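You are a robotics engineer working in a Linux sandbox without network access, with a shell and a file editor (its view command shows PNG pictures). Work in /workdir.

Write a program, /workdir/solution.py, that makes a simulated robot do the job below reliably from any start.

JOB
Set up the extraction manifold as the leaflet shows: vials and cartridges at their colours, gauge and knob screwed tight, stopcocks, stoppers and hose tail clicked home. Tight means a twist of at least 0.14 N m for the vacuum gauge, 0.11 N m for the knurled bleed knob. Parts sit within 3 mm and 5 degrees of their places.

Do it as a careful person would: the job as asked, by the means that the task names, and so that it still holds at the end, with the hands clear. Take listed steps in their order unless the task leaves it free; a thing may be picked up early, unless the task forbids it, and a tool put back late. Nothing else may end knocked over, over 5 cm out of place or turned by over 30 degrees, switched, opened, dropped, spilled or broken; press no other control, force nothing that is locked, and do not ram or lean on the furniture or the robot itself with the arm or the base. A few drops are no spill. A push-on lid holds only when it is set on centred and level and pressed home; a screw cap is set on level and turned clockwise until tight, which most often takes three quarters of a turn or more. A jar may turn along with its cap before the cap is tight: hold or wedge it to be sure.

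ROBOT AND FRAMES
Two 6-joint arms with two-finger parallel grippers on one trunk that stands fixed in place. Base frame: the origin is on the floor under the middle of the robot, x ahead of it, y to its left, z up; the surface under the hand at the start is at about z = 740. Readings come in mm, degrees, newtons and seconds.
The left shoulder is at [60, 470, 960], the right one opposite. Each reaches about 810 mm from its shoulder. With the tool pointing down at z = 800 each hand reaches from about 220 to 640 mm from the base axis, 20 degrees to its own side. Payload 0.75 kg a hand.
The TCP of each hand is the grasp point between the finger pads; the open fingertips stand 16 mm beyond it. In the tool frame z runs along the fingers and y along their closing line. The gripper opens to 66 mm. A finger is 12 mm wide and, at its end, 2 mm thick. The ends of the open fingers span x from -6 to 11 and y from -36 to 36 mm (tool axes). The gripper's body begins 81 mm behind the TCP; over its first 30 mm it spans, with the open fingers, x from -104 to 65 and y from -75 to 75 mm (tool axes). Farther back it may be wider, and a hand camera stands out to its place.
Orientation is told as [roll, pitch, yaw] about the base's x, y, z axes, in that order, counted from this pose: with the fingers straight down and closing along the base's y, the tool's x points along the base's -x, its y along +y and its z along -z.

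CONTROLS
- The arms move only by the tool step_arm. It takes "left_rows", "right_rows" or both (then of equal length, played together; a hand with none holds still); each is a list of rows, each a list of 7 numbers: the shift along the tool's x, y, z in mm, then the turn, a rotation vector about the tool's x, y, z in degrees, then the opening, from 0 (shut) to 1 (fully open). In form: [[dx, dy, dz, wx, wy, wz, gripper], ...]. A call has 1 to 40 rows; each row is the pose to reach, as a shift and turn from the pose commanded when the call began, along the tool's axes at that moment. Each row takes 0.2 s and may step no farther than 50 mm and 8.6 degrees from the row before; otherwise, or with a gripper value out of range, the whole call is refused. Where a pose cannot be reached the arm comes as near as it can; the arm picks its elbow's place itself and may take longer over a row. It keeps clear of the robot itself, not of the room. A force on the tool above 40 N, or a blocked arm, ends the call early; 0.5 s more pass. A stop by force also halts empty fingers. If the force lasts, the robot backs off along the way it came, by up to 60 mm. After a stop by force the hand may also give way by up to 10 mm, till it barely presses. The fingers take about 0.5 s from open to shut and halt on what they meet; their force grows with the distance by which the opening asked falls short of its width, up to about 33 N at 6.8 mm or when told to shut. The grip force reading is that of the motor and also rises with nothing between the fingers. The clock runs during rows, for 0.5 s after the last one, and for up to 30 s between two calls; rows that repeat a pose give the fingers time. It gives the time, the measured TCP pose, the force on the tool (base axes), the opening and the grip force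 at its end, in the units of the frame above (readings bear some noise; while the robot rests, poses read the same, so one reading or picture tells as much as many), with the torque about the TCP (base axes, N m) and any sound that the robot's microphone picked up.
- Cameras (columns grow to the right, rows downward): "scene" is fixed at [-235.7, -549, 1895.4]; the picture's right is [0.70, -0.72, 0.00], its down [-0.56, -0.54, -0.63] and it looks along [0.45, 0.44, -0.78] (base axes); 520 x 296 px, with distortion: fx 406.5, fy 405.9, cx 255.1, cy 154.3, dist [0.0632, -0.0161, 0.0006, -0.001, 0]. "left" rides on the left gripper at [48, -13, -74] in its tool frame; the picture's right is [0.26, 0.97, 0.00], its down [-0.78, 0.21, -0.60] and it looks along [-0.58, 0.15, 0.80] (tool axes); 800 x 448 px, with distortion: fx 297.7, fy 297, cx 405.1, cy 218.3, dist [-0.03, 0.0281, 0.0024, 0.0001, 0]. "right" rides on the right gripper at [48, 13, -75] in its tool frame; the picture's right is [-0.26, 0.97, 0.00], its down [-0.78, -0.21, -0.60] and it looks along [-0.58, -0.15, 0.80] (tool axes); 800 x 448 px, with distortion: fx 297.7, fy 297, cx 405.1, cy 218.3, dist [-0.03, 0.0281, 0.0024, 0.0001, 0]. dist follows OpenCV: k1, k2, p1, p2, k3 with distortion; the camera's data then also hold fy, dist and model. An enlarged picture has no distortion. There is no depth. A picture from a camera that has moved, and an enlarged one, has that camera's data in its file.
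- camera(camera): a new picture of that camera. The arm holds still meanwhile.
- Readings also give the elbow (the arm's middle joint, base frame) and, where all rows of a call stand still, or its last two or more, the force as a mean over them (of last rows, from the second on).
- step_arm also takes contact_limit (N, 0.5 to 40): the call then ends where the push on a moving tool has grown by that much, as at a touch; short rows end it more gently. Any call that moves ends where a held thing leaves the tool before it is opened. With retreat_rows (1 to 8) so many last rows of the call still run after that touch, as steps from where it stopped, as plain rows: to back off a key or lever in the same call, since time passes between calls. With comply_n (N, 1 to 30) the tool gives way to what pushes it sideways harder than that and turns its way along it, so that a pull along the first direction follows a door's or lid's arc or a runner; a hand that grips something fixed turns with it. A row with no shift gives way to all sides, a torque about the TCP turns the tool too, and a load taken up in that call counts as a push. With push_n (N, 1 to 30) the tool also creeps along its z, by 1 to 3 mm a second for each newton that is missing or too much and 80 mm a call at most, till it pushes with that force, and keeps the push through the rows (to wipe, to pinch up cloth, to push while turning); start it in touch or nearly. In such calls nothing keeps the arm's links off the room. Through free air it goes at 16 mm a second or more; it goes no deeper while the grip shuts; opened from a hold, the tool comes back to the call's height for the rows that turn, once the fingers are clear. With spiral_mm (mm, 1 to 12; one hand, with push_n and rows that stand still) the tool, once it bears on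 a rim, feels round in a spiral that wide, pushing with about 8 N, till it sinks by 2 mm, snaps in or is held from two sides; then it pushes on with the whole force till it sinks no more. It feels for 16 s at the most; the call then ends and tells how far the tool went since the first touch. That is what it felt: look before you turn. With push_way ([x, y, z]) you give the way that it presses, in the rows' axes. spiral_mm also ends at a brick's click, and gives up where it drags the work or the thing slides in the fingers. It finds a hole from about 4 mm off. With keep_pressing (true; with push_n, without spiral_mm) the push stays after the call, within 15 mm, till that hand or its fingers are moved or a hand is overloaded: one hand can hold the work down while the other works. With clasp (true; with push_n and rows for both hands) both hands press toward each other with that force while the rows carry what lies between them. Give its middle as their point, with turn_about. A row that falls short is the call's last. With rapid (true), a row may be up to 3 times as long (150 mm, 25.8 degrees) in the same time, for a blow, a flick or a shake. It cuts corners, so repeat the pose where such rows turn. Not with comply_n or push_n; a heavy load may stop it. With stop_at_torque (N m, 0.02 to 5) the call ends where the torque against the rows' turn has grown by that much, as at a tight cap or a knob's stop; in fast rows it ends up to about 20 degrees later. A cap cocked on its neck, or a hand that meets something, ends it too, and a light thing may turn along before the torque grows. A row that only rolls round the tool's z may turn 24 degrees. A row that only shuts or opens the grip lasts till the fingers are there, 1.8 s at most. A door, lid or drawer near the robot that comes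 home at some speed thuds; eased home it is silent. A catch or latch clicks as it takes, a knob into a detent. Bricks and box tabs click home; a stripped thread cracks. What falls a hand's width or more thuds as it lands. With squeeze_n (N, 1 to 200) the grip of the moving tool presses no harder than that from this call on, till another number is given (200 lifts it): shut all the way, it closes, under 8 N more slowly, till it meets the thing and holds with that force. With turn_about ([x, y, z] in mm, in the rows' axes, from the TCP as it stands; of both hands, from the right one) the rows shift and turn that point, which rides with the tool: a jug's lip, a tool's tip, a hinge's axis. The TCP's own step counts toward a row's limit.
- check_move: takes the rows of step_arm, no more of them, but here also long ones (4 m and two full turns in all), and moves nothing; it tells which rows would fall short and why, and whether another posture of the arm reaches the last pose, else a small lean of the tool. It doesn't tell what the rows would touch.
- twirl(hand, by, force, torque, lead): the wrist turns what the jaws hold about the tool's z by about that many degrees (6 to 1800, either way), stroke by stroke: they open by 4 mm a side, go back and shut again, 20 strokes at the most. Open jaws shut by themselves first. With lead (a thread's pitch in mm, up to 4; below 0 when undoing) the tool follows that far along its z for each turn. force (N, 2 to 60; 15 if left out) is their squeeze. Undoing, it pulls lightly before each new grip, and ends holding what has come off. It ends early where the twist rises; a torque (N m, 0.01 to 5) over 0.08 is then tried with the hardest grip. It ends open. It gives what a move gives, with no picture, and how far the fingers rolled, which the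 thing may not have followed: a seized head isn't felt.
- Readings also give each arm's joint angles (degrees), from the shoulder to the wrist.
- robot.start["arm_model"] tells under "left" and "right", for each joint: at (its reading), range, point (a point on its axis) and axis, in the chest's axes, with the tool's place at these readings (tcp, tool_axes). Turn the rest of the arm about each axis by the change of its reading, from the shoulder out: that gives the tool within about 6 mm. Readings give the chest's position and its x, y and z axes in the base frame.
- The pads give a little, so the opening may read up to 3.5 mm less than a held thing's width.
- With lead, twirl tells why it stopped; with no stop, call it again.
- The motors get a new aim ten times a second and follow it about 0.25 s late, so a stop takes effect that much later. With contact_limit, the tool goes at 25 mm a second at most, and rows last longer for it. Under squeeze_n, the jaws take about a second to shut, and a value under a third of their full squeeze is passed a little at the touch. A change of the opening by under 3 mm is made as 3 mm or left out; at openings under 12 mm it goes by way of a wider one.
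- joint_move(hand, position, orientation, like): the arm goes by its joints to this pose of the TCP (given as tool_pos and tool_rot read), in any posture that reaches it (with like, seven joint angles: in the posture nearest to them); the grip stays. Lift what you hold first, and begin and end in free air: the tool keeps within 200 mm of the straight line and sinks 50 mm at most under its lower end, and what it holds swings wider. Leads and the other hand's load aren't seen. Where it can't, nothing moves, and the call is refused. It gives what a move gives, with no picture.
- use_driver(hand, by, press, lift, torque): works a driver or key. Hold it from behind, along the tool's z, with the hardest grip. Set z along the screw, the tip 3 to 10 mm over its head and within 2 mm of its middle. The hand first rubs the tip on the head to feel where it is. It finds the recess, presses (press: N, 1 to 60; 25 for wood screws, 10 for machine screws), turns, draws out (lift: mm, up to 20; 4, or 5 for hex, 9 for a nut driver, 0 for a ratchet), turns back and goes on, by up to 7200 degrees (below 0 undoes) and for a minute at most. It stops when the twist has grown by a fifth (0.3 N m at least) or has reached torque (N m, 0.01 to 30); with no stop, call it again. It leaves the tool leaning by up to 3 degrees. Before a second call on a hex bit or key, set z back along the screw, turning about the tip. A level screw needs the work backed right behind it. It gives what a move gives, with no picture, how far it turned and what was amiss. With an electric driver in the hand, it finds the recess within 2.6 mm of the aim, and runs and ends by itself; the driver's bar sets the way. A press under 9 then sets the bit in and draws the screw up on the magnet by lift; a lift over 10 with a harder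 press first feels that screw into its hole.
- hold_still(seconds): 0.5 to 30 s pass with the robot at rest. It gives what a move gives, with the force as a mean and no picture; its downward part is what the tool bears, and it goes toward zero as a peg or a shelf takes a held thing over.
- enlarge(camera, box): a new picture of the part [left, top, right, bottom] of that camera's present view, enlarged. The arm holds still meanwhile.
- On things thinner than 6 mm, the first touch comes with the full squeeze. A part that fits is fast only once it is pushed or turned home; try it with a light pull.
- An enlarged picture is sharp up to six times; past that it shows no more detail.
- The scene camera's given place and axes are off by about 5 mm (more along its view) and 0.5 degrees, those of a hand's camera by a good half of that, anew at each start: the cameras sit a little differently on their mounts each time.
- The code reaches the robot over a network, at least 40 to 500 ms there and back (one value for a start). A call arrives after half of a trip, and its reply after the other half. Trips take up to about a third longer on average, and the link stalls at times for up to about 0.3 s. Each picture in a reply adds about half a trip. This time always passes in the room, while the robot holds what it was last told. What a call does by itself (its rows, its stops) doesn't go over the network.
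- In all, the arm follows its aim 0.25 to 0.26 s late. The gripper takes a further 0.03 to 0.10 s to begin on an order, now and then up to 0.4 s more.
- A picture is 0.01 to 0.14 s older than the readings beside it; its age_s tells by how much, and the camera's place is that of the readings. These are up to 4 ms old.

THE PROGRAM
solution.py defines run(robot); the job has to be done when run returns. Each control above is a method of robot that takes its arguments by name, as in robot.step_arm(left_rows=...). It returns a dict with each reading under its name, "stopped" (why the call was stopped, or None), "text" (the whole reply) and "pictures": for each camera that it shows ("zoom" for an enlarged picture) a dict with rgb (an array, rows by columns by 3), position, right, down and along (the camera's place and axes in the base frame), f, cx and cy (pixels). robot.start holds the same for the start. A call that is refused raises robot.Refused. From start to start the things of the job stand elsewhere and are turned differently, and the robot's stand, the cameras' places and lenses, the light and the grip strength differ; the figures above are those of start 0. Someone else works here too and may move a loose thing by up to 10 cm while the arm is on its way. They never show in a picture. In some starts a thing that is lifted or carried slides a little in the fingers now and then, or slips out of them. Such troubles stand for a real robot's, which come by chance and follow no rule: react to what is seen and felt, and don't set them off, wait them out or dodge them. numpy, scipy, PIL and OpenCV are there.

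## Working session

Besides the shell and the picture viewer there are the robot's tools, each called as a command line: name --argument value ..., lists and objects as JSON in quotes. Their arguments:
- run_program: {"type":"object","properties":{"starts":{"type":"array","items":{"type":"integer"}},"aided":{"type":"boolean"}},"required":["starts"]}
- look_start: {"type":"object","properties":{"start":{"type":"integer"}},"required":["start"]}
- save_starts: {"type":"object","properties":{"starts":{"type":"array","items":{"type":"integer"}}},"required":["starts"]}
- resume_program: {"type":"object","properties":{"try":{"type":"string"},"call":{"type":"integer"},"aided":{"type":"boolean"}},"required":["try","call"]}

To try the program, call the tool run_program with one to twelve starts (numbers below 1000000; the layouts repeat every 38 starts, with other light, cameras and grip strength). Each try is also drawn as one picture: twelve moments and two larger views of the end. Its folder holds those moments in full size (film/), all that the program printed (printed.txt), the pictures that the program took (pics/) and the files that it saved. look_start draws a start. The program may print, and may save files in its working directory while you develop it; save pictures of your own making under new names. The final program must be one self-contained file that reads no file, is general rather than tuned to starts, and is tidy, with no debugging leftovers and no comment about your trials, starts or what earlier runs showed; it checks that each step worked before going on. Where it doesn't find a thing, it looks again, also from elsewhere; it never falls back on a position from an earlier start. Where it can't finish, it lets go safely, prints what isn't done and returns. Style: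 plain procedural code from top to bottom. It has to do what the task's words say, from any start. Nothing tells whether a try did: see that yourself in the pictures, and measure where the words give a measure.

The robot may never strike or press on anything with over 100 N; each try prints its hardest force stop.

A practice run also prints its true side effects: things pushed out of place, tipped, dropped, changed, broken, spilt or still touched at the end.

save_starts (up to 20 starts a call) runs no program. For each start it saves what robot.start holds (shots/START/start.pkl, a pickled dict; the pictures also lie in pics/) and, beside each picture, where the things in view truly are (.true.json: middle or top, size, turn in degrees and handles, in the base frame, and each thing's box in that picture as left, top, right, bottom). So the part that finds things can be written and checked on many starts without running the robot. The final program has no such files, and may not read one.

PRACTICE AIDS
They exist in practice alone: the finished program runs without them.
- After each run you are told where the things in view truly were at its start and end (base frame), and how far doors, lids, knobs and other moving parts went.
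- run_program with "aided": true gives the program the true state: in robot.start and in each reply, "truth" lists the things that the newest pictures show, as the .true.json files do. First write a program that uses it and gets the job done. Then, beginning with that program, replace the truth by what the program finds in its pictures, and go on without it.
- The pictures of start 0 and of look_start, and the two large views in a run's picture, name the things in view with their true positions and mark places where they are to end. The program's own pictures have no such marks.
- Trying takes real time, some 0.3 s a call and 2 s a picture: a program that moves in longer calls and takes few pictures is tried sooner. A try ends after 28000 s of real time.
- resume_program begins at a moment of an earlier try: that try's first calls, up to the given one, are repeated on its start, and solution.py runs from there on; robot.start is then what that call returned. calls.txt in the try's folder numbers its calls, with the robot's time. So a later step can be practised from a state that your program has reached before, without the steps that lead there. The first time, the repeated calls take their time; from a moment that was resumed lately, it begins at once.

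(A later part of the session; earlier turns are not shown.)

```bash
cd /workdir && cat src/72_parts.py src/75_grips.py
```

```text
# ------------------------------------------------------------------ keeping track of the parts

SEARCH_ORDER = ["gauge", "knob", "cartridge", "vial", "stopcock", "stopper", "hose tail"]
ZONES = {"left": [(330, 260), (500, 300), (480, 520), (300, 720), (480, 740)],
         "right": [(300, -60), (470, 0), (620, -60), (620, -270), (460, -330), (290, -310)]}


def activate(hand):
    """Gets the other arm out of the way."""
    if norm(tool(OTHER[hand])[:3, 3] - PARKING[OTHER[hand]]) > 40:
        park(OTHER[hand])


def nearest_hand(point):
    """The hand that is at work, if it can look at the point closely; else the nearer one."""
    distance = {h: norm((point - SHOULDER[h])[:2]) - 90 * (norm(tool(h)[:3, 3] - PARKING[h]) > 40) for h in HANDS}
    return min(HANDS, key=distance.get)


def overlook(hand, spots, distances=(300, 380)):
    activate(hand)
    views = []
    for spot in spots:
        view = view_point(hand, np.array([*spot, TABLE + 30]), distances, 1.8, [v.sight for v in views[-2:]], 55, S.things, 42)
        views += [view] if view else []
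    return views


def close_views(point, count=2, zoom=3.5, but=(), distances=(170, 240), best=25):
    first = nearest_hand(point)
    for hand in (first, OTHER[first]):
        activate(hand)
        views = []
        for _ in range(count):
            view = view_point(hand, point, distances, zoom, [v.sight for v in views], 62, but, best)
            views += [view] if view else []
        if views:
            return views
    return []


def find_leaflet(views):
    """Puts the leaflet's stand among the things to keep clear of."""
    probes = [(stuff, weight, z + TABLE, points) for stuff, weight, z, points in PATTERNS["leaflet"]]
    fits = []
    for x, y, yaw, _ in vote(views, probes, np.array([[560, -300], [880, 560.]]), 5, np.arange(-130, -49, 3) * DEG, 3, 40):
        T = level(x, y, TABLE + 132.3, yaw) @ pose(LEAFLET_LEAN)
        fits.append(fit_shape(views, [camera_of(v) for v in views], SHAPES["leaflet"], T, spread(T, [25, 25, 2], [1, 1, 5]), (30, 16, 8, 4, 3), 3))
    best = max(fits, key=lambda f: f.share * f.counts.sum() ** .3)
    note("leaflet", best.share, best.counts, best.T[:3, 3], best.T[:3, 2])
    if best.share > .4:
        S.things.append(Record(kind="leaflet", T=best.T, shape=SHAPES["leaflet"]))
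    return best.share > .4


def table_top(views):
    """A map of the bench, in cells of 4 mm, that tells where the table's top is."""
    looks = (layer_map(views, "table", TABLE, BENCH[0], 4, (175, 378))[0] > .5).astype(np.uint8)
    _, labels, areas, _ = cv2.connectedComponentsWithStats(cv2.morphologyEx(looks, cv2.MORPH_OPEN, np.ones((5, 5), np.uint8)))
    large = (areas[labels, 4] > 600) & (labels > 0)
    return cv2.fillConvexPoly(0 * looks, cv2.convexHull(cv2.findNonZero(large.astype(np.uint8))), 1)


def take_fit(thing, fit):
    thing.T, thing.mode, thing.floor = fit.T, fit.mode, fit.height
    note("seen", thing.kind, fit.mode.name, fit.rating, middle_of(thing).round(), round(angle_between(fit.T[:3, 2], EZ) / DEG))


def inspect(kind, point, but=(), everywhere=False):
    """The fit of a part to close views of a place, or None if it isn't there."""
    tall = HEIGHT[kind] > 50
    views = close_views(point, 2, 2.2 if tall else 3.5, but, best=52 if tall and point[2] > TABLE + 35 else 30)
    fits = seek_part(kind, views, point[:2] + [[-36], [36]], but, everywhere, 2) if views else []
    note("  inspect", kind, point.round(), [(f.mode.name, round(float(f.rating), 2)) for f in fits[:3]])
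    return fits[0] if fits and fits[0].rating > .48 else None


def missing():
    kinds = sorted(RESTS, key=lambda kind: SEARCH_ORDER.index(family(kind)))
    return [kind for kind in kinds if len(known(kind)) < PART_COUNTS[kind]]


def collect_parts(views, region, sure, everywhere=False):
    """Adds the missing parts that the views show; fits that are rated under sure get a close look."""
    maps, doubtful = {}, []

    def vacant(fit):
        middle = apply(fit.T, [0, 0, HEIGHT[fit.kind] / 2])
        return fit.kind in missing() and not any(within(t, middle[:2], 3) for t in S.things if t.kind in RESTS)

    def add(fit, kind):
        S.things.append(Record(kind=kind, shape=SHAPES[kind], home=None))
        take_fit(S.things[-1], fit)

    for kind in missing():
        for fit in seek_part(kind, views, region, everywhere=everywhere, tries=4 + PART_COUNTS[kind], maps=maps):
            fit.kind = kind
            if fit.rating > sure and vacant(fit):
                add(fit, kind)
            elif fit.rating > .17:
                doubtful.append(fit)
    tried = []
    for fit in sorted(doubtful, key=lambda f: -f.rating):
        point = apply(fit.T, [0, 0, HEIGHT[fit.kind] / 2])
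        earlier = [p for kind, p in tried if kind == fit.kind]
        if vacant(fit) and len(earlier) < 2 + PART_COUNTS[fit.kind] and all(norm(p - point) > 25 for p in earlier):
            tried.append((fit.kind, point))
            closer = inspect(fit.kind, point, (), everywhere)
            if closer:
                add(closer, fit.kind)


def search(near=None):
    """Looks for the missing parts: first near a place, then all over the bench."""
    for attempt in range(0 if near is not None else 2, 5):
        if not missing():
            return
        if attempt < 2:
            size = 130 + 110 * attempt
            spots = near[:2] + CIRCLE[S.random.integers(9)::12 - 3 * attempt] * size * .5
            views, region = overlook(nearest_hand(near), spots, (260, 340)), np.clip(near[:2] + [[-size], [size]], *BENCH)
        else:
            views = [v for h in HANDS for v in overlook(h, ZONES[h] + S.random.normal(0, 35, (len(ZONES[h]), 2)), (260, 340))]
            region = BENCH
        collect_parts(views, region, .7, near is not None and attempt != 2)


def survey():
    """Finds all things, and learns on the way where the hands and cameras truly are."""
    find_plates()
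    far_views = []
    for hand, count in (("left", 12), ("right", 10)):
        activate(hand)
        calibrate_arm(hand, count)
        S.views += overlook(hand, ZONES[hand])
        for y in (110 * SIDE[hand], 280 * SIDE[hand]):
            far_views.append(view_point(hand, np.array([700., 170 + y, 880]), (380, 480), 1, steepest=75, but=S.unknown))
    S.calibrated = True
    recalibrate()
    if find_leaflet([v for v in far_views if v]):
        S.unknown[0].shape.pop()
    S.unknown[0].shape[0] = block(700, 2000, 0, TABLE + 95, (540, 0))
    S.table_top = table_top(S.views)
    collect_parts(S.views, BENCH, .55)
    S.views = []
    search()
    if not missing():
        S.unknown[0].shape.pop(0)
        S.unknown = [t for t in S.unknown if t.shape]


# ------------------------------------------------------------------ choosing grips

# Where each thing can be held: a round piece's radius, and its lower and upper end.
HOLDS = {"carrier": [(9, 58, 94)], "cover": [(11.9, 40, 61.5)], "vial": [(14.1, 50, 92)], "cartridge": [(11.35, 22, 78)],
         "stopcock": [(5.95, 8, 37.5)], "stopper": [(6.5, 8, 24.5)], "hose tail": [(8, .5, 14), (5, 20, 38)],
         "knob": [(12.8, 12.5, 23)], "gauge": [(22, 15.6, 36)]}
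AZIMUTHS = pose(about(2, np.arange(24) * 15 * DEG))
FINGERTIP, PAD_MIDDLE, STAND_OFF = 16.5, 1.8, 40.
CLOSED_BLADE = np.array([(x, z) for z in np.arange(FINGERTIP, -40, -2.5)
                         for x in np.linspace(-2.7 - .34 * (FINGERTIP - z), 7.2 + .2 * (FINGERTIP - z), 5 + int((FINGERTIP - z) / 6))])


def pad_length(G, radius, low, high):
    """How long a stretch of a piece's axis lies between the pads when the thing has the pose G in the tool's frame."""
    x, _, z = apply(G, np.arange(low + .25, high, .5)[:, None] * EZ).T
    return .5 * ((z < FINGERTIP - .5) & (z > -12) & (x > -2.7 - .2 * (FINGERTIP - z)) & (x < 7.2 + .15 * (FINGERTIP - z))).sum()


def grips_for(kind):
    """The ways to hold a kind of thing: its poses in the tool's frame, by grip and azimuth, with their costs."""
    name = family(kind)
    if name in S.grips:
        return S.grips[name]
    found = []
    for radius, low, high in HOLDS[name]:
        wider = Record(T=np.eye(4), shape=[p for p in SHAPES[kind] if p.solid and abs(p.points[:, :2]).max() > radius + .6])
        balls = np.vstack([hand_balls(2 * radius + 1), *[np.insert(CLOSED_BLADE, [1, 2], [y, 0], 1) for y in (-radius - .5, radius + .5)]])
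        azimuths = AZIMUTHS if name in ("stopcock", "cover", "carrier") else AZIMUTHS[:1]
        for tilt in np.arange(-6, 7) * 10 if kind in PLATES else np.arange(-15, 19) * 10:
            alike = []
            for depth in (1.5, 4, 8, 14) if abs(tilt % 180 - 90) < 70 else (8,):
                for height in np.linspace(low + 3, high - 3, 2 + int(min(high - low, 36) / 7)):
                    G = shift(PAD_MIDDLE, 0, FINGERTIP - depth) @ pose(about(1, np.pi + tilt * DEG)) @ shift(0, 0, -height)
                    length = pad_length(G, radius, low, high)
                    palm = apply(G, [[0, 0, 0], [0, 0, HEIGHT[kind]]])[:, 2].min()
                    if length >= 6 and palm > -62 and all(norm(G[:3, 3] - other[:3, 3]) > 3 for other in alike):
                        alike.append(G)
                        free = clearance(apply(inv(G @ azimuths), balls[:, :3]), balls[:, 3], [wider] * bool(wider.shape), -1e3) > 1.2
                        cost = 14 / length + 1.2 / (depth * abs(np.cos(tilt * DEG)) * .5 + depth * .5 + 1) + (radius == 5)
                        if free.any():
                            found.append((G @ AZIMUTHS, np.where(free, cost, np.inf) + np.zeros(24), radius, tilt, height))
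    S.grips[name] = Record(**dict(zip(("G", "cost", "radius", "tilt", "height"), map(np.array, zip(*found)))))
    return S.grips[name]


def opening_for(radius, play=7.):
    return min(FULL_OPENING, 2 * (radius + play))


def rate_tools(hand, T, opening, lift, but, laden=False):
    """Costs of tool poses T (n x 4 x 4) that the hand must reach from behind and from above; inf where it can't."""
    cost, balls = np.full(len(T), np.inf), hand_balls(opening)
    good = np.flatnonzero((balls[:, :3] @ T[:, 2, :3].T + T[:, 2, 3] - balls[:, 3:] * 1.15).min(0) > TABLE + .2)
    good = good[leeway(backward(hand, T[good])) > 0]
    T = T[good]
    q = joints_for(hand, np.stack([T, T @ shift(0, 0, -STAND_OFF), shift(0, 0, lift) @ T]))
    free = leeway(q).min(0)
    keep = (free > 3 * DEG) & (abs(q - q[0]).max((0, 2)) < 50 * DEG)
    good, q, free = good[keep], q[:, keep], free[keep]
    if len(good):
        fingers, body = room_at(hand, q[0], but, opening, False, True)
        keep = (fingers > 0) & (body > 3)
        good, q, free, fingers, body = good[keep], q[:, keep], free[keep], fingers[keep], body[keep]
    if len(good):
        away = np.minimum(*[room_at(hand, stop, but, opening, False) for stop in q[1:]])
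        stretch = np.maximum(42 * DEG - q[0, :, 2], 0) / (20 * DEG)
        cost[good] = np.where(away > 3, 3 / (fingers + 2) + 10 / (body + 1) + 8 / (abs(away) + 1) + stretch ** 2
                              + (np.maximum(14 * DEG - free, 0) / (8 * DEG)) ** 2 + (q[0, :, 3] / 2) ** 2, np.inf)
    return cost


def rate_grips(thing, places, hand, allowed, lift, but):
    """Costs (place, grip, azimuth) of a hand's having the thing at the places, with those grips that are allowed."""
    grips = grips_for(thing.kind)
    cost = np.full((len(places), *grips.cost.shape), np.inf)
    for radius in set(grips.radius):
        chosen = np.broadcast_to(allowed, grips.cost.shape) & (grips.radius == radius)[:, None]
        T = places[:, None] @ inv(grips.G[chosen])
        cost[:, chosen] = rate_tools(hand, T.reshape(-1, 4, 4), opening_for(radius), lift, but).reshape(T.shape[:2])
    return cost


def ease_of_setting(thing):
    """What each grip costs, beyond its room, when the thing is to be set into or onto something."""
    tilt = grips_for(thing.kind).tilt[:, None]
    return np.where(abs(tilt) <= 70, (tilt / 45) ** 2 + .5 * (tilt < 0), np.inf)


def free_holes(thing):
    """The thing's poses in those holes of the tray that are empty."""
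    tray, poses = known("tray")[0], []
    for mode in RESTS.get(thing.kind, []):
        for x, y in TRAY_HOLES if mode.sunk else []:
            T = tray.T @ shift(x, y, TRAY_TOP) @ mode.T
            if not any(within(t, T[:2, 3], 12) for t in S.things if t.kind in RESTS):
                poses.append(Record(T=T, mode=mode, floor=tray.T[2, 3] + TRAY_TOP, plate=tray, cost=0.))
    return poses


def free_spots(thing, count):
    """Some of the thing's poses on bare spots of the table and the tray."""
    spots = S.random.uniform(*BENCH, (6000, 2))
    ring = spots[:, None] + np.r_[[[0, 0]], CIRCLE[::3], CIRCLE[::6] / 2] * (HEIGHT[thing.kind] / 2 + 16)
    tray = known("tray")[0]
    on_tray = within(tray, ring, -2).all(1)
    floor = np.where(on_tray, tray.T[2, 3] + TRAY_TOP, TABLE)
    level_ground = look_up(S.table_top, (spots[:, None] + CIRCLE[::4] * (HEIGHT[thing.kind] / 2 + 30) - BENCH[0]) / 4, 0).all(1)
    X = np.concatenate([ring, np.broadcast_to(floor[:, None, None] + 5, (*ring.shape[:2], 1))], 2)
    room = clearance(X, 0, obstacles(thing), 0)
    apart = np.max([norm(spots - SHOULDER[h][:2]) for h in HANDS], 0)
    good = np.flatnonzero((on_tray | level_ground) & (room > 4))
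    good = good[np.argsort(apart[good] + S.random.uniform(0, 160, len(good)))[:count]]
    modes = [m for m in RESTS[thing.kind] if m.name in SET_DOWN[family(thing.kind)]]
    return [Record(T=level(*spots[k], floor[k], S.random.uniform(0, 2 * np.pi)) @ mode.T, mode=mode, floor=floor[k], plate=None,
                   cost=(mode.name != "upright") * 2 + on_tray[k] * 1.5)
            for k in good for mode in [modes[S.random.integers(len(modes))]]]


SET_DOWN = {"vial": ["upright", "lying"], "cartridge": ["lying"], "stopcock": ["lying"], "stopper": ["lying"],
            "gauge": ["upright", "lying"], "knob": ["upright", "lying"], "hose tail": ["upright", "leaning"]}


def plan(thing, goal, tried=()):
    """The next move on a thing's way to its goal: the hand, its grip, and the stop to make first (or None)."""
    grips = grips_for(thing.kind)
    turning = {"stopcock": 2.5, "cover": np.inf, "carrier": np.inf}.get(thing.kind, 0.)

    def onward(cost, turning):
        return np.minimum(cost, cost.min(-1, keepdims=True) + turning)

    take, deliver = {}, {}
    for hand in HANDS:
        take[hand] = grips.cost + rate_grips(thing, thing.T[None], hand, np.isfinite(grips.cost), 25, [thing])[0]
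        ease = ease_of_setting(thing)
        deliver[hand] = onward(ease + rate_grips(thing, goal.T[None], hand, np.isfinite(ease), goal.lift, [thing])[0], turning)
    for hand, G in tried:
        take[hand] += 2 * np.exp(-(norm(gap(G, grips.G)[..., 3:]) / .4) ** 2)
    moves = [(cost.min(), hand, cost, None) for hand in HANDS for cost in [take[hand] + deliver[hand]]]

    def by_way_of(stops):
        places = np.array([stop.T for stop in stops])
        setting = np.array([ease_of_setting(thing) if stop.plate else 0 * grips.tilt[:, None] for stop in stops])
        give = {h: setting + rate_grips(thing, places, h, np.isfinite(take[h]).any(1, keepdims=True), 25, [thing]) for h in HANDS}
        rest = np.min([(grips.cost + deliver[h] + rate_grips(thing, places, h, np.isfinite(grips.cost + deliver[h]), 25, [thing])).min((1, 2))
                       for h in HANDS], 0)
        if not stops[0].plate and not np.isfinite(rest).any():
            rest = 30 + np.min([norm(places[:, :2, 3] - goal.T[:2, 3])], 0) / 50
        return [(cost.min() + stop.cost + rest[k] + 1, h, cost, stop) for h in HANDS for k, stop in enumerate(stops)
                for cost in [take[h] + onward(give[h][k], 0)]]

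    if thing.kind in RESTS:
        holes = sorted(free_holes(thing), key=lambda s: norm(s.T[:3, 3] - SHOULDER["left"]))[:3]
        for stops, worth in ((holes, 12), (free_spots(thing, 24), 16), (free_spots(thing, 80), 24)):
            if stops and min(m[0] for m in moves) > worth:
                moves += by_way_of(stops)
    total, hand, cost, stop = min(moves, key=lambda m: m[0])
    if not np.isfinite(total):
        raise Trouble(f"no grip for the {thing.kind}")
    k, a = np.unravel_index(cost.argmin(), cost.shape)
    note("plan", thing.kind, hand, "tilt", grips.tilt[k], "height", grips.height[k], "grip", grips.cost[k, a], "take", take[hand][k, a], "total", total,
         "direct", min(m[0] for m in moves[:2]), stop and (stop.mode.name, stop.T[:3, 3].round()))
    return Record(hand=hand, G=grips.G[k, a], radius=grips.radius[k], stop=stop, cost=total)
```

```bash
cd /workdir && cat tools/lib.py tools/live.py tools/mock.py tools/layouts.py tools/mkwarm.py solution.py; ls runs | tail -40; du -sh runs shots; df -h /workdir | tail -1
```

```text
"""dev: load the src parts as one namespace"""
import glob, sys, pickle, time, json, os
os.environ.setdefault('OMP_NUM_THREADS','1'); os.environ.setdefault('OPENBLAS_NUM_THREADS','1')
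import numpy as np, cv2
np.set_printoptions(precision=2,suppress=True,linewidth=190)
cv2.setNumThreads(1)
NOTES=[]; ECHO=[True]; CLOCK=[0]
def note(*a):
    line=f'{CLOCK[0]:.0f} '+' '.join(f'{x:.2f}' if isinstance(x,(float,np.floating)) else str(x) for x in a)
    if ECHO[0]: print(line)
    else:
        with open('notes.txt','a') as f: f.write(line+'\n')
for _f in sorted(glob.glob('/workdir/src/[0-9]*.py')): exec(compile(open(_f).read(),_f,'exec'),globals())
def overlay(view,T,shape,im=None,k=1,marks=True,reach=3):
    im=cv2.resize(view.rgb[...,::-1],None,fx=k,fy=k,interpolation=cv2.INTER_CUBIC) if im is None else im
    e=find_edges(view,T,shape,reach); uv=pixels(view,apply(T,e.X))
    for p,t,w in zip(uv,e.target,e.weight):
        good=w>.4 and norm(p-t)<1+view.f/900
        cv2.circle(im,tuple(np.rint(((p+.5)*k-.5)*16).astype(int)),12,(0,255,0) if good else (255,0,255),-1,cv2.LINE_AA,4)
    return im
def crop(view,T,shape,im,k=1,m=15):
    uv=pixels(view,apply(T,np.vstack([p.points for p in shape])))*k
    a=np.maximum(uv.min(0)-m,0).astype(int); b=(uv.max(0)+m).astype(int)
    return im[a[1]:max(b[1],a[1]+1),a[0]:max(b[0],a[0]+1)]
def sheet(ims,cols,w,h,out='/workdir/v/m.png',labels=None):
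    rows=(len(ims)+cols-1)//cols; o=np.zeros((rows*h,cols*w,3),np.uint8)
    for k,i in enumerate(ims):
        if i.size==0: continue
        s=min(w/i.shape[1],h/i.shape[0]); i=cv2.resize(i,(max(1,int(i.shape[1]*s)),max(1,int(i.shape[0]*s))),interpolation=cv2.INTER_AREA if s<1 else cv2.INTER_CUBIC)
        r,c=divmod(k,cols); o[r*h:r*h+i.shape[0],c*w:c*w+i.shape[1]]=i
        if labels: cv2.putText(o,str(labels[k]),(c*w+3,r*h+14),0,0.45,(0,255,255),1,cv2.LINE_AA)
    cv2.imwrite(out,o)
def load_run(run,names=None):
    import ana
    L=pickle.load(open(f'/workdir/runs/{run}/log.pkl','rb')); st=L[0][2]
    S.errors={h:np.zeros(15) for h in HANDS}; S.gain={h:np.ones(3) for h in HANDS}; S.sightings=[]; S.calibrated=False; S.likeness={}; S.shyness=.01
    S.given_mount={h:inv(tool_reading(st,h))@picture_pose(st['pictures'][h]) for h in HANDS}
    V=[]
    for p in ana.pics(run):
        h=p['hand']
        if h=='scene': continue
        v=make_view(h,p,backward_near(h,picture_pose(p)@inv(S.given_mount[h]),joint_reading(p['rd'],h)),p['rd'][h+'_width']); v.name=p.get('name'); v.zoom=p['zoom']; v.truth=p.get('truth'); V.append(v)
    for h in HANDS:
        if any(v.hand==h for v in V): learn_colours(h,table_gain([v for v in V if v.hand==h]))
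    return st,V
def grid_(l,w,n,m,at=(0,0)): return np.stack(np.meshgrid(np.linspace(-l/2,l/2,n),np.linspace(-w/2,w/2,m)),-1).reshape(-1,2)+at
def ring_(l,w,n,m,at=(0,0)):
    g=grid_(l,w,n,m); return g[(abs(g[:,0])>l/2-1)|(abs(g[:,1])>w/2-1)]+at
def tune(fn,x0,V,Ts,free_pose=True,reaches=(5,3,2),sig=3.,names=None):
    """shape dimensions from views; Ts: poses in the cameras' frames"""
    x=np.array(x0,float); x0=x.copy(); Ts=list(Ts); n=len(x)
    for reach in reaches:
        sh=fn(x); N=np.eye(n)/sig**2; g=(x0-x)/sig**2; res=[]; var=[fn(x+.05*d) for d in np.eye(n)]
        for k,v in enumerate(V):
            if free_pose: Ts[k]=fit_shape([v],[np.eye(4)],sh,Ts[k],spread(Ts[k],5,2),(reach,)).T
            T=Ts[k]; e=find_edges(v,T,sh,reach)
            if len(e.X)<5: continue
            miss,Jp=edge_equations(v,T,e); uv=pixels(v,apply(T,e.X))
            def dist(p):
                H=cv2.convexHull(pixels(v,apply(T,p.points)).astype(np.float32)); return np.array([cv2.pointPolygonTest(H,(float(a),float(b)),True) for a,b in uv])
            D=np.array([dist(p) for p in sh]); own=abs(D).argmin(0); J=np.zeros((len(uv),n))
            for j in range(n):
                for i,p in enumerate(var[j]):
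                    if (own==i).any() and not np.array_equal(p.points,sh[i].points): J[own==i,j]=((dist(p)-D[i])/.05)[own==i]
            w=e.weight/(1+(miss/(reach/3))**2); A=np.c_[J,Jp]; H=A.T@(A*w[:,None]); b=A.T@(w*miss)
            if free_pose:
                K=H[:n,n:]@np.linalg.inv(H[n:,n:]+np.linalg.inv(spread(T,5,2))); N+=H[:n,:n]-K@H[n:,:n]; g+=b[:n]-K@b[n:]
            else: N+=H[:n,:n]; g+=b[:n]
            res+=list(abs(miss[e.weight>.5]))
        x=x+np.linalg.solve(N,g)
    print('tuned',x,'+-',np.sqrt(np.diag(np.linalg.inv(N)))*.5,'res',np.round(np.median(res),2),len(res))
    return x,Ts
def restore(run):
    D=pickle.load(open(f'/workdir/runs/{run}/log.pkl','rb')); S.__dict__.clear(); S.__dict__.update(D['state']); S.likeness={}
    for h in S.gain: learn_colours(h,S.gain[h])
    V=[]
    for d in D['views']:
        v=Record(**{k:x for k,x in d.items() if k not in('png','blank')}); v.rgb=cv2.imdecode(d['png'],1); v.blank=np.unpackbits(d['blank']).reshape(448,800); v.maps={}; v.hidden=finger_mask(v,(-1,1),3); V.append(v)
    S.views=[V[k] for k in D['kept']]
    for t in S.things: t.shape=SHAPES[t.kind] if t.kind in SHAPES else t.shape
    return D,V
def report_cal(free=True,rows=True):
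    if free:
        for t in S.things:
            if t.kind in PLATES: t.stay.slack=spread(t.T,[100,100,10],[.1,.1,50])
    calibrate(8)
    for h in HANDS: print(h,S.errors[h]*np.r_[[57.3]*9,1,1,1,[57.3]*3])
    print({t.kind:np.round(t.stay.T[2,3]-t.stay.height,1).item() for t in S.things if t.kind in PLATES})
    for s in S.sightings:
        if s.plate:
            m=gap(s.stay.T,true_tool(s.hand,s.q)@mount(s.hand)@s.seen); 
            if rows: print(s.hand,s.plate.kind,round(s.misfit,1),np.r_[s.stay.T[:3,:3]@m[:3],s.stay.T[:3,:3]@m[3:]/DEG],weight_torque(s.hand,s.q)[1:3])
    print('misfit',np.percentile([s.misfit for s in S.sightings],[50,80,100]))
"""dev harness for live experiments"""
import sys; sys.path.insert(0,'/workdir/tools')
from lib import *
import lib
LOG=[]; ECHO[0]=False
class Rec:
    def __init__(s,robot): s.r=robot; s.start=robot.start; s.Refused=robot.Refused
    def __getattr__(s,k):
        def f(**kw):
            t=time.time(); r=getattr(s.r,k)(**kw)
            LOG.append((k,kw,{a:b for a,b in r.items() if a!='pictures'},time.time()-t)); CLOCK[0]=r.get('time_s',CLOCK[0]); return r
        return f
def save(**extra): pickle.dump(dict(log=LOG,**extra),open('log.pkl','wb'))
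def extra_text(r): return ' | '.join(l for l in r['text'].split('\n') if not l.startswith(('left_','right_','chest','truth')))
ALL=[]
_take=take_view
def _logged(*a,**k):
    v=_take(*a,**k); v.n=len(ALL); v.tag=getattr(S,'tag',''); v.truth=LOG[-1][2].get('truth')
    d={a:b for a,b in v.__dict__.items() if a not in('rgb','hidden','maps','blank')}; d['png']=cv2.imencode('.png',v.rgb,[cv2.IMWRITE_PNG_COMPRESSION,1])[1]; d['blank']=np.packbits(v.blank); d['call']=len(LOG); ALL.append(d); return v
lib.take_view=take_view=_logged
def dump(**extra):
    st={k:v for k,v in S.__dict__.items() if k not in('robot','views','likeness')}
    pickle.dump(dict(log=LOG,views=ALL,state=st,kept=[v.n for v in S.views],truth=S.robot.start.get('truth'),**extra),open('log.pkl','wb'))
def truth_of(name): return [o for o in S.robot.start['truth'] if name in o['name']]

def all_truth():
    T={}
    for r in [S.robot.start]+[l[2] for l in LOG]:
        for o in r.get('truth') or []: T[(o['name'],*o['centre'])]=o
    return list(T.values())
def guarded(fn):
    import traceback
    def run(robot):
        try: fn(Rec(robot))
        except Exception: print("".join(traceback.format_exc().splitlines(True)[-7:])); note(traceback.format_exc())
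        print('cpu',round(time.process_time()),'calls',len(LOG)); dump()
    return run
def start_no(): return int(os.getcwd().split('start')[-1])
def warm(robot,run):
    begin(robot)
    st=pickle.load(open(f'/workdir/runs/{run}_start{start_no()}/log.pkl','rb'))['state']
    for k in('errors','things','sightings','calibrated','doubt','unknown','table_top'): setattr(S,k,st[k])
    for h in HANDS: learn_colours(h,st['gain'][h])
    for t in S.things: t.shape=SHAPES[t.kind] if t.kind in SHAPES else t.shape
"""dev: a kinematic stand-in for the robot, to catch plain errors"""
import sys; sys.path.insert(0,'/workdir/tools')
from lib import *
class Mock:
    class Refused(Exception): pass
    def __init__(s,n):
        s.start=pickle.load(open(f'/workdir/shots/{n}/start.pkl','rb')); s.t=0
        s.q={h:joint_reading(s.start,h) for h in HANDS}; s.aim=dict(s.q); s.w={h:66. for h in HANDS}; s.stop={h:0. for h in HANDS}
    def reply(s):
        r=dict(time_s=s.t,stopped=None,text='',pictures={})
        for h in HANDS:
            T=forward(h,s.q[h]); r[h+'_tool_pos']=T[:3,3].round(1); r[h+'_tool_rot']=Rotation.from_matrix(T[:3,:3]@TOOL_DOWN).as_euler('xyz',degrees=True).round(1)
            r[h+'_joint angles']=np.insert(s.q[h]/joint_signs(h),2,0).round(1); r[h+'_width']=s.w[h]; r[h+'_contact_force']=[0,0,0]; r[h+'_torque']=[0,0,0]; r[h+'_grasp_force']=0
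        return r
    def go(s,h,aim):
        s.aim[h]=aim; sag,fr=lag(h,s.q[h]); s.q[h]=np.clip(s.q[h],aim-sag-fr,aim-sag+fr); s.t+=.2
    def step_arm(s,left_rows=None,right_rows=None,**k):
        text=''
        for h,rows in(('left',left_rows),('right',right_rows)):
            if rows is None: continue
            assert 1<=len(rows)<=40; T0=forward(h,s.aim[h]); rows=np.array(rows,float); d=np.diff(np.vstack([np.zeros(7),rows]),axis=0)
            assert np.isfinite(rows).all() and norm(d[:,:3]).max()<=50 and norm(d[:,3:6]).max()<=8.6 and 0<=rows[:,6].min() and rows[:,6].max()<=1
            for r in rows:
                a=backward_near(h,T0@nudge(r[:6]*[1,1,1,DEG,DEG,DEG]),s.aim[h])
                if not np.isfinite(a).all(): text='out of reach'; break
                s.go(h,a); s.w[h]=max(r[6]*66,s.stop[h])
        s.t+=.8; return {**s.reply(),'text':text}
    def joint_move(s,hand,position,orientation,like=None):
        s.go(hand,backward_near(hand,pose(Rotation.from_euler('xyz',orientation,degrees=True).as_matrix()@TOOL_DOWN,position),s.q[hand])); return s.reply()
    def hold_still(s,seconds): s.t+=seconds; return s.reply()
    def twirl(s,**k): return s.reply()
    def check_move(s,**k): return s.reply()
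    def camera(s,camera,name=None,z=1):
        p=dict(s.start['pictures'][camera]); T=forward(camera,s.q[camera])@S.given_mount[camera]; s.t+=.6
        p.update(position=T[:3,3],right=T[:3,0],down=T[:3,1],along=T[:3,2]); return {'pictures':{name or camera:p}}
    def enlarge(s,camera,box):
        assert 0<=box[0]<box[2]<=800 and 0<=box[1]<box[3]<=448,box
        return s.camera(camera,'zoom')
if __name__=='__main__':
    n=int(sys.argv[1]); os.makedirs(f'/tmp/m_start{n}',exist_ok=True); os.chdir(f'/tmp/m_start{n}'); os.system('rm -f notes.txt')
    G={}; exec(compile(open('/workdir/solution.py').read(),'solution.py','exec'),G); m=Mock(n); G['run'](m); print('mock time',round(m.t))
import sys; sys.path.insert(0,'/workdir/tools')
from lib import *
def layout(n):
    T={}
    for f in sorted(glob.glob(f'/workdir/shots/{n}/pics/*.true.json')):
        j=json.load(open(f))
        for o in (j if isinstance(j,list) else j.get('things',[])): T[(o['name'],*o['centre'])]=o
    return list(T.values())
if __name__=='__main__':
    print(layout(0)[0])
    for n in range(38):
        L=layout(n); c=[o for o in L if 'chamber' in o['name']][0]
        T=level(*c['centre'][:2],740,c['yaw']*DEG if 'yaw' in c else c['turn']*DEG)@shift(-54,0,0)
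        s=f"{n:2d} {T[0,3]:.0f},{T[1,3]:4.0f} yaw {yaw_of(T)/DEG:4.0f} "
        for k,p in [*STUDS.items(),('p-',(-84,0)),('p+',(84,0))]:
            X=apply(T,[*p,0]); s+=f" {k[:2]} "+'/'.join(f"{norm((X-SHOULDER[h])[:2]):.0f}" for h in HANDS)
        for k in('carrier','cover'):
            for o in L:
                if k in o['name']: s+=f" {k[:2]} {norm((np.array(o['centre'])-SHOULDER['left'])[:2]):.0f}"
        s+=' | '+' '.join(o['name'].split()[-1][:5]+str(o['tilt']) for o in L if o['tilt']>10)
        print(s)
"""dev: builds runs/W_startN/log.pkl, a surveyed state, from a recorded survey (missing vials filled in from the truth)"""
import sys; sys.path.insert(0,'/workdir/tools')
from lib import *
import lib
ims=[]
for n in map(int,sys.argv[2:]):
    D,V=restore(f'{sys.argv[1]}_start{n}'); S.views=[v for v in V if v.f<600 and v.n<46 and (v.f>400 or v.n<9)]; ECHO[0]=False; os.chdir('/tmp')
    S.things=[t for t in S.things if t.kind not in RESTS]; lib.recalibrate(); S.table_top=table_top(S.views); ims.append(np.dstack([S.table_top*100,layer_map(S.views,'table',TABLE,BENCH[0],4,(175,378))[0]*255,S.table_top*100]).astype(np.uint8)[::-1])
    lib.inspect=lambda *a:None; collect_parts(S.views,BENCH,.55)
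    for k in missing():
        o=[o for o in D['truth'] if all(w in o['name'].split() for w in k.split())][0]; print(n,'filled',k)
        S.things.append(Record(kind=k,shape=SHAPES[k],home=None,T=shift(*o['centre'][:2],740),mode=RESTS[k][0],floor=TABLE))
    S.unknown=[]; os.makedirs(f'/workdir/runs/W_start{n}',exist_ok=True)
    pickle.dump(dict(state={k:v for k,v in S.__dict__.items() if k not in('views','likeness')},views=[],kept=[],truth=D['truth']),open(f'/workdir/runs/W_start{n}/log.pkl','wb'))
sheet(ims,len(ims),175,378,out=f'/workdir/v/m{sys.argv[2]}.png')
import sys; sys.path.insert(0,'/workdir/tools')
from live import *
@guarded
def run(robot):
    begin(robot); survey(); print('missing',missing())
006_start0
007_start0
007_start11
007_start3
007_start5
007_start7
007_start9
008_start0
008_start7
009_start0
010_start0
010_start3
011_start3
012_start0
012_start30
012_start7
013_start0
014_start0
014_start30
014_start7
015_start0
015_start30
015_start7
016_start0
016_start30
016_start7
017_start0
017_start30
017_start7
018_start0
018_start14
018_start21
018_start30
018_start7
018_start8
W_start0
W_start21
W_start30
W_start7
W_start8
1.5G	runs
140M	shots
/dev/vda        252G  3.3G   78G   5% /
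```

View /workdir/start0/pics/000_scene.png

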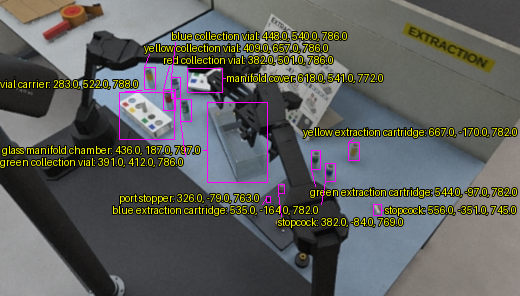

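```bash
cd /workdir && ls v | head -80; python tools/layouts.py
```

```text
a.png
b.png
m.png
m0.png
m2.png
m30.png
t13.png
t14.png
t15.png
t16.png
t_carrier.png
t_chamber.png
t_cover.png
t_tray.png
{'name': 'glass manifold chamber', 'centre': [436.0, 187.0, 797.0], 'size': [348.0, 110.0, 115.0], 'yaw': 65.0, 'tilt': 0, 'foot_top_z': [740.0, 855.0], 'box': [207, 102, 267, 182]}
 0 413, 138 yaw   65  ga 433/881 kn 493/868 ho 496/914 p- 517/620 p+ 465/787 ca 229 co 562 | stopc90
 1 339, 219 yaw  -83  ga 539/610 kn 495/588 ho 537/550 p- 317/818 p+ 443/671 ca 231 co 567 | stopc90 stopc90
 2 504, 132 yaw -112  ga 654/585 kn 593/583 ho 618/539 p- 542/830 p+ 586/667 ca 264 co 570 | stopc90 stopc90
 3 492, 122 yaw  -90  ga 701/618 kn 648/587 ho 685/554 p- 506/802 p+ 611/667 ca 211 co 582 | stopc90 stopc90
 4 462, 117 yaw   97  ga 394/840 kn 454/859 ho 432/896 p- 600/651 p+ 475/777 ca 213 co 587 | stopc90
 5 489, 146 yaw -118  ga 619/577 kn 557/586 ho 579/540 p- 531/834 p+ 558/667 ca 228 co 587 | stopc90 stopc90
 6 499,  47 yaw  153  ga 452/633 kn 445/693 ho 402/694 p- 690/703 p+ 530/664 ca 221 co 552 | stopc90 stopc90
 7 458, 137 yaw   81  ga 426/884 kn 488/887 ho 481/930 p- 567/650 p+ 481/803 ca 219 co 543 | cartr88 stopc90 stopc90 stopp90
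 8 383, 236 yaw  -54  ga 580/733 kn 549/680 ho 595/667 p- 320/821 p+ 480/739 ca 226 co 496 | cartr89 stopc90 stopp90 gauge63
 9 461, 250 yaw  -90  ga 587/690 kn 531/669 ho 565/631 p- 423/898 p+ 503/752 ca 241 co 533 | stopc90
10 452, 272 yaw -157  ga 378/688 kn 326/745 ho 312/715 p- 497/906 p+ 390/776 ca 233 co 499 | stopc90 stopc90
11 326, 197 yaw    2  ga 505/831 kn 523/771 ho 561/799 p- 330/689 p+ 442/756 ca 199 co 567 | cartr89 stopc90 stopp90
12 365, 183 yaw  -41  ga 599/722 kn 583/662 ho 628/661 p- 335/749 p+ 503/703 ca 244 co 498 | stopc90
13 483, 319 yaw  -91  ga 557/755 kn 498/738 ho 528/699 p- 430/971 p+ 483/821 ca 259 co 625 | cartr89 stopc90 stopc90 stopp90
14 365, 344 yaw -125  ga 367/688 kn 304/724 ho 320/681 p- 358/951 p+ 322/788 ca 242 co 433 | stopc90
15 363, 123 yaw    6  ga 566/800 kn 591/744 ho 625/777 p- 418/625 p+ 514/716 ca 219 co 471 | stopc90 stopc90 stopp90
16 444, 143 yaw -167  ga 449/586 kn 397/646 ho 384/622 p- 558/785 p+ 459/666 ca 190 co 450 | stopc90 stopc90
17 484, 323 yaw  -92  ga 554/757 kn 494/741 ho 523/701 p- 431/975 p+ 480/825 ca 245 co 550 | stopc90 stopp90
18 410,  56 yaw   62  ga 475/810 kn 536/797 ho 535/842 p- 578/548 p+ 516/716 ca 223 co 550 | cartr88 stopc90 stopc90 stopp90
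19 405, 201 yaw  -50  ga 620/733 kn 593/677 ho 639/669 p- 356/791 p+ 520/727 ca 248 co 577 | cartr88 stopc90
20 416,  71 yaw   -1  ga 654/780 kn 675/724 ho 712/757 p- 482/607 p+ 595/696 ca 215 co 582 | stopc90
21 543, 188 yaw  -80  ga 707/727 kn 655/687 ho 693/662 p- 509/876 p+ 617/761 ca 284 co 676 | stopc90 stopp90
22 439, 218 yaw  146  ga 276/794 kn 295/847 ho 249/861 p- 539/782 p+ 371/797 ca 219 co 501 | stopc90 stopp90
23 475, 275 yaw -162  ga 376/709 kn 331/767 ho 309/741 p- 523/916 p+ 402/793 ca 243 co 566 | stopc90
24 479, 145 yaw  -90  ga 675/624 kn 622/596 ho 659/561 p- 483/815 p+ 586/676 ca 239 co 554 | stopc90 stopc90
25 355, 252 yaw    4  ga 505/898 kn 517/838 ho 557/867 p- 308/747 p+ 434/821 ca 231 co 503 | cartr89 stopc90
26 511, 311 yaw -127  ga 486/720 kn 424/747 ho 429/702 p- 510/986 p+ 460/819 ca 255 co 598 | cartr88 cartr77 stopc90
27 443,   7 yaw  112  ga 422/696 kn 463/730 ho 423/760 p- 682/576 p+ 522/657 ca 233 co 576 | cartr88 stopc90 stopp90
28 448, 183 yaw  142  ga 302/776 kn 323/827 ho 278/842 p- 566/753 p+ 398/774 ca 249 co 528 | cartr89 stopp90
29 480, 228 yaw  -89  ga 618/687 kn 563/663 ho 597/627 p- 447/887 p+ 533/745 ca 216 co 636 | cartr88 stopc90 stopp90
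30 534, 245 yaw  -82  ga 661/756 kn 607/721 ho 642/691 p- 484/923 p+ 575/798 ca 278 co 543 | cartr88 stopc90 stopp90
31 359, 198 yaw  -89  ga 560/590 kn 512/573 ho 552/533 p- 352/809 p+ 466/657 ca 201 co 535 | stopc90
32 477, 289 yaw  -98  ga 555/713 kn 494/704 ho 522/662 p- 439/945 p+ 483/788 ca 280 co 536 | stopc90
33 447,  99 yaw  128  ga 354/739 kn 384/782 ho 340/805 p- 619/668 p+ 453/719 ca 215 co 477 | stopc90
34 376, 118 yaw  -89  ga 635/536 kn 589/513 ho 630/476 p- 413/742 p+ 539/596 ca 236 co 549 | stopc90 stopc90 stopp90
35 441, 208 yaw   90  ga 362/928 kn 425/936 ho 417/978 p- 515/706 p+ 421/852 ca 280 co 611 | cartr88 stopc90 stopc90
36 351, 208 yaw  -25  ga 561/782 kn 556/719 ho 601/729 p- 312/745 p+ 473/740 ca 205 co 455 | cartr88 stopc90 stopc90 stopp90
37 498, 184 yaw  152  ga 349/761 kn 359/819 ho 313/825 p- 607/800 p+ 439/783 ca 220 co 540 | stopp90
```

```bash
cd /workdir && ls runs/00[1-9]*/pics 2>/dev/null | head -60; cat tools/t_leaf.py; ls pics | head
```

```text
runs/002_start1/pics:
000_left.json
000_left.png
000_right.json
000_right.png
000_scene.json
000_scene.png

runs/004_start0/pics:
000_left.json
000_left.png
000_right.json
000_right.png
000_scene.json
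000_scene.png
003_left.json
003_left.png
004_zoom.json
004_zoom.png
005_zoom.json
005_zoom.png
006_zoom.json
006_zoom.png
008_zoom.json
008_zoom.png
009_zoom.json
009_zoom.png
010_zoom.json
010_zoom.png
011_scene.json
011_scene.png

runs/005_start0/pics:
000_left.json
000_left.png
000_right.json
000_right.png
000_scene.json
000_scene.png
003_right.json
003_right.png
004_zoom.json
004_zoom.png
008_right.json
008_right.png
009_zoom.json
009_zoom.png
013_right.json
013_right.png
014_zoom.json
014_zoom.png
018_right.json
018_right.png
019_zoom.json
019_zoom.png
022_right.json
022_right.png
023_zoom.json
023_zoom.png
028_right.json
import sys; sys.path.insert(0,'/workdir/tools')
from t_seek import *
ims=[]
for run in ('014_start0','014_start7','014_start30'):
    D,V=cached(run); W=[v for v in V if not v.tag and v.f<600]; t=time.time()
    probes=[(s,w,z+TABLE,p) for s,w,z,p in PATTERNS['leaflet']]
    P=vote(W,probes,np.array([[560,-200],[860,500.]]),5,np.arange(-130,-49,3)*DEG,2,40)
    print(run,[(round(x),round(y),round(a/DEG),round(s,2)) for x,y,a,s in P],round(time.time()-t,1))
    x,y,a,s=P[0]; T=level(x,y,TABLE+132.3,a)@pose(LEAFLET_LEAN)
    n=[len(find_edges(v,inv(camera_of(v))@T,SHAPES['leaflet'],5).X)/v.f for v in W]; U=[W[k] for k in np.argsort(n)[-3:]]
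    f=fit_shape(U,[camera_of(v) for v in U],SHAPES['leaflet'],T,spread(T,20,4),(20,10,5,3),3); print(f.share,f.counts,f.T[:3,3],f.T[:3,2])
    ims+=[overlay(v,inv(camera_of(v))@f.T,SHAPES['leaflet']) for v in U[1:]]
sheet(ims,3,500,280)
```

```bash
cd /workdir && rm -f v/m.png && python - <<'E'
import cv2,numpy as np
ims=[cv2.imread(f'runs/004_start0/pics/{n}_zoom.png') for n in('004','005','006','008','009','010')]
o=np.vstack([np.hstack(ims[i:i+2]) for i in (0,2,4)]) if len({i.shape for i in ims})==1 else None
if o is None:
    ims=[cv2.resize(i,(800,448)) for i in ims]; o=np.vstack([np.hstack(ims[i:i+2]) for i in (0,2,4)])
cv2.imwrite('v/m.png',o)
E
```

```text
(no output)
```

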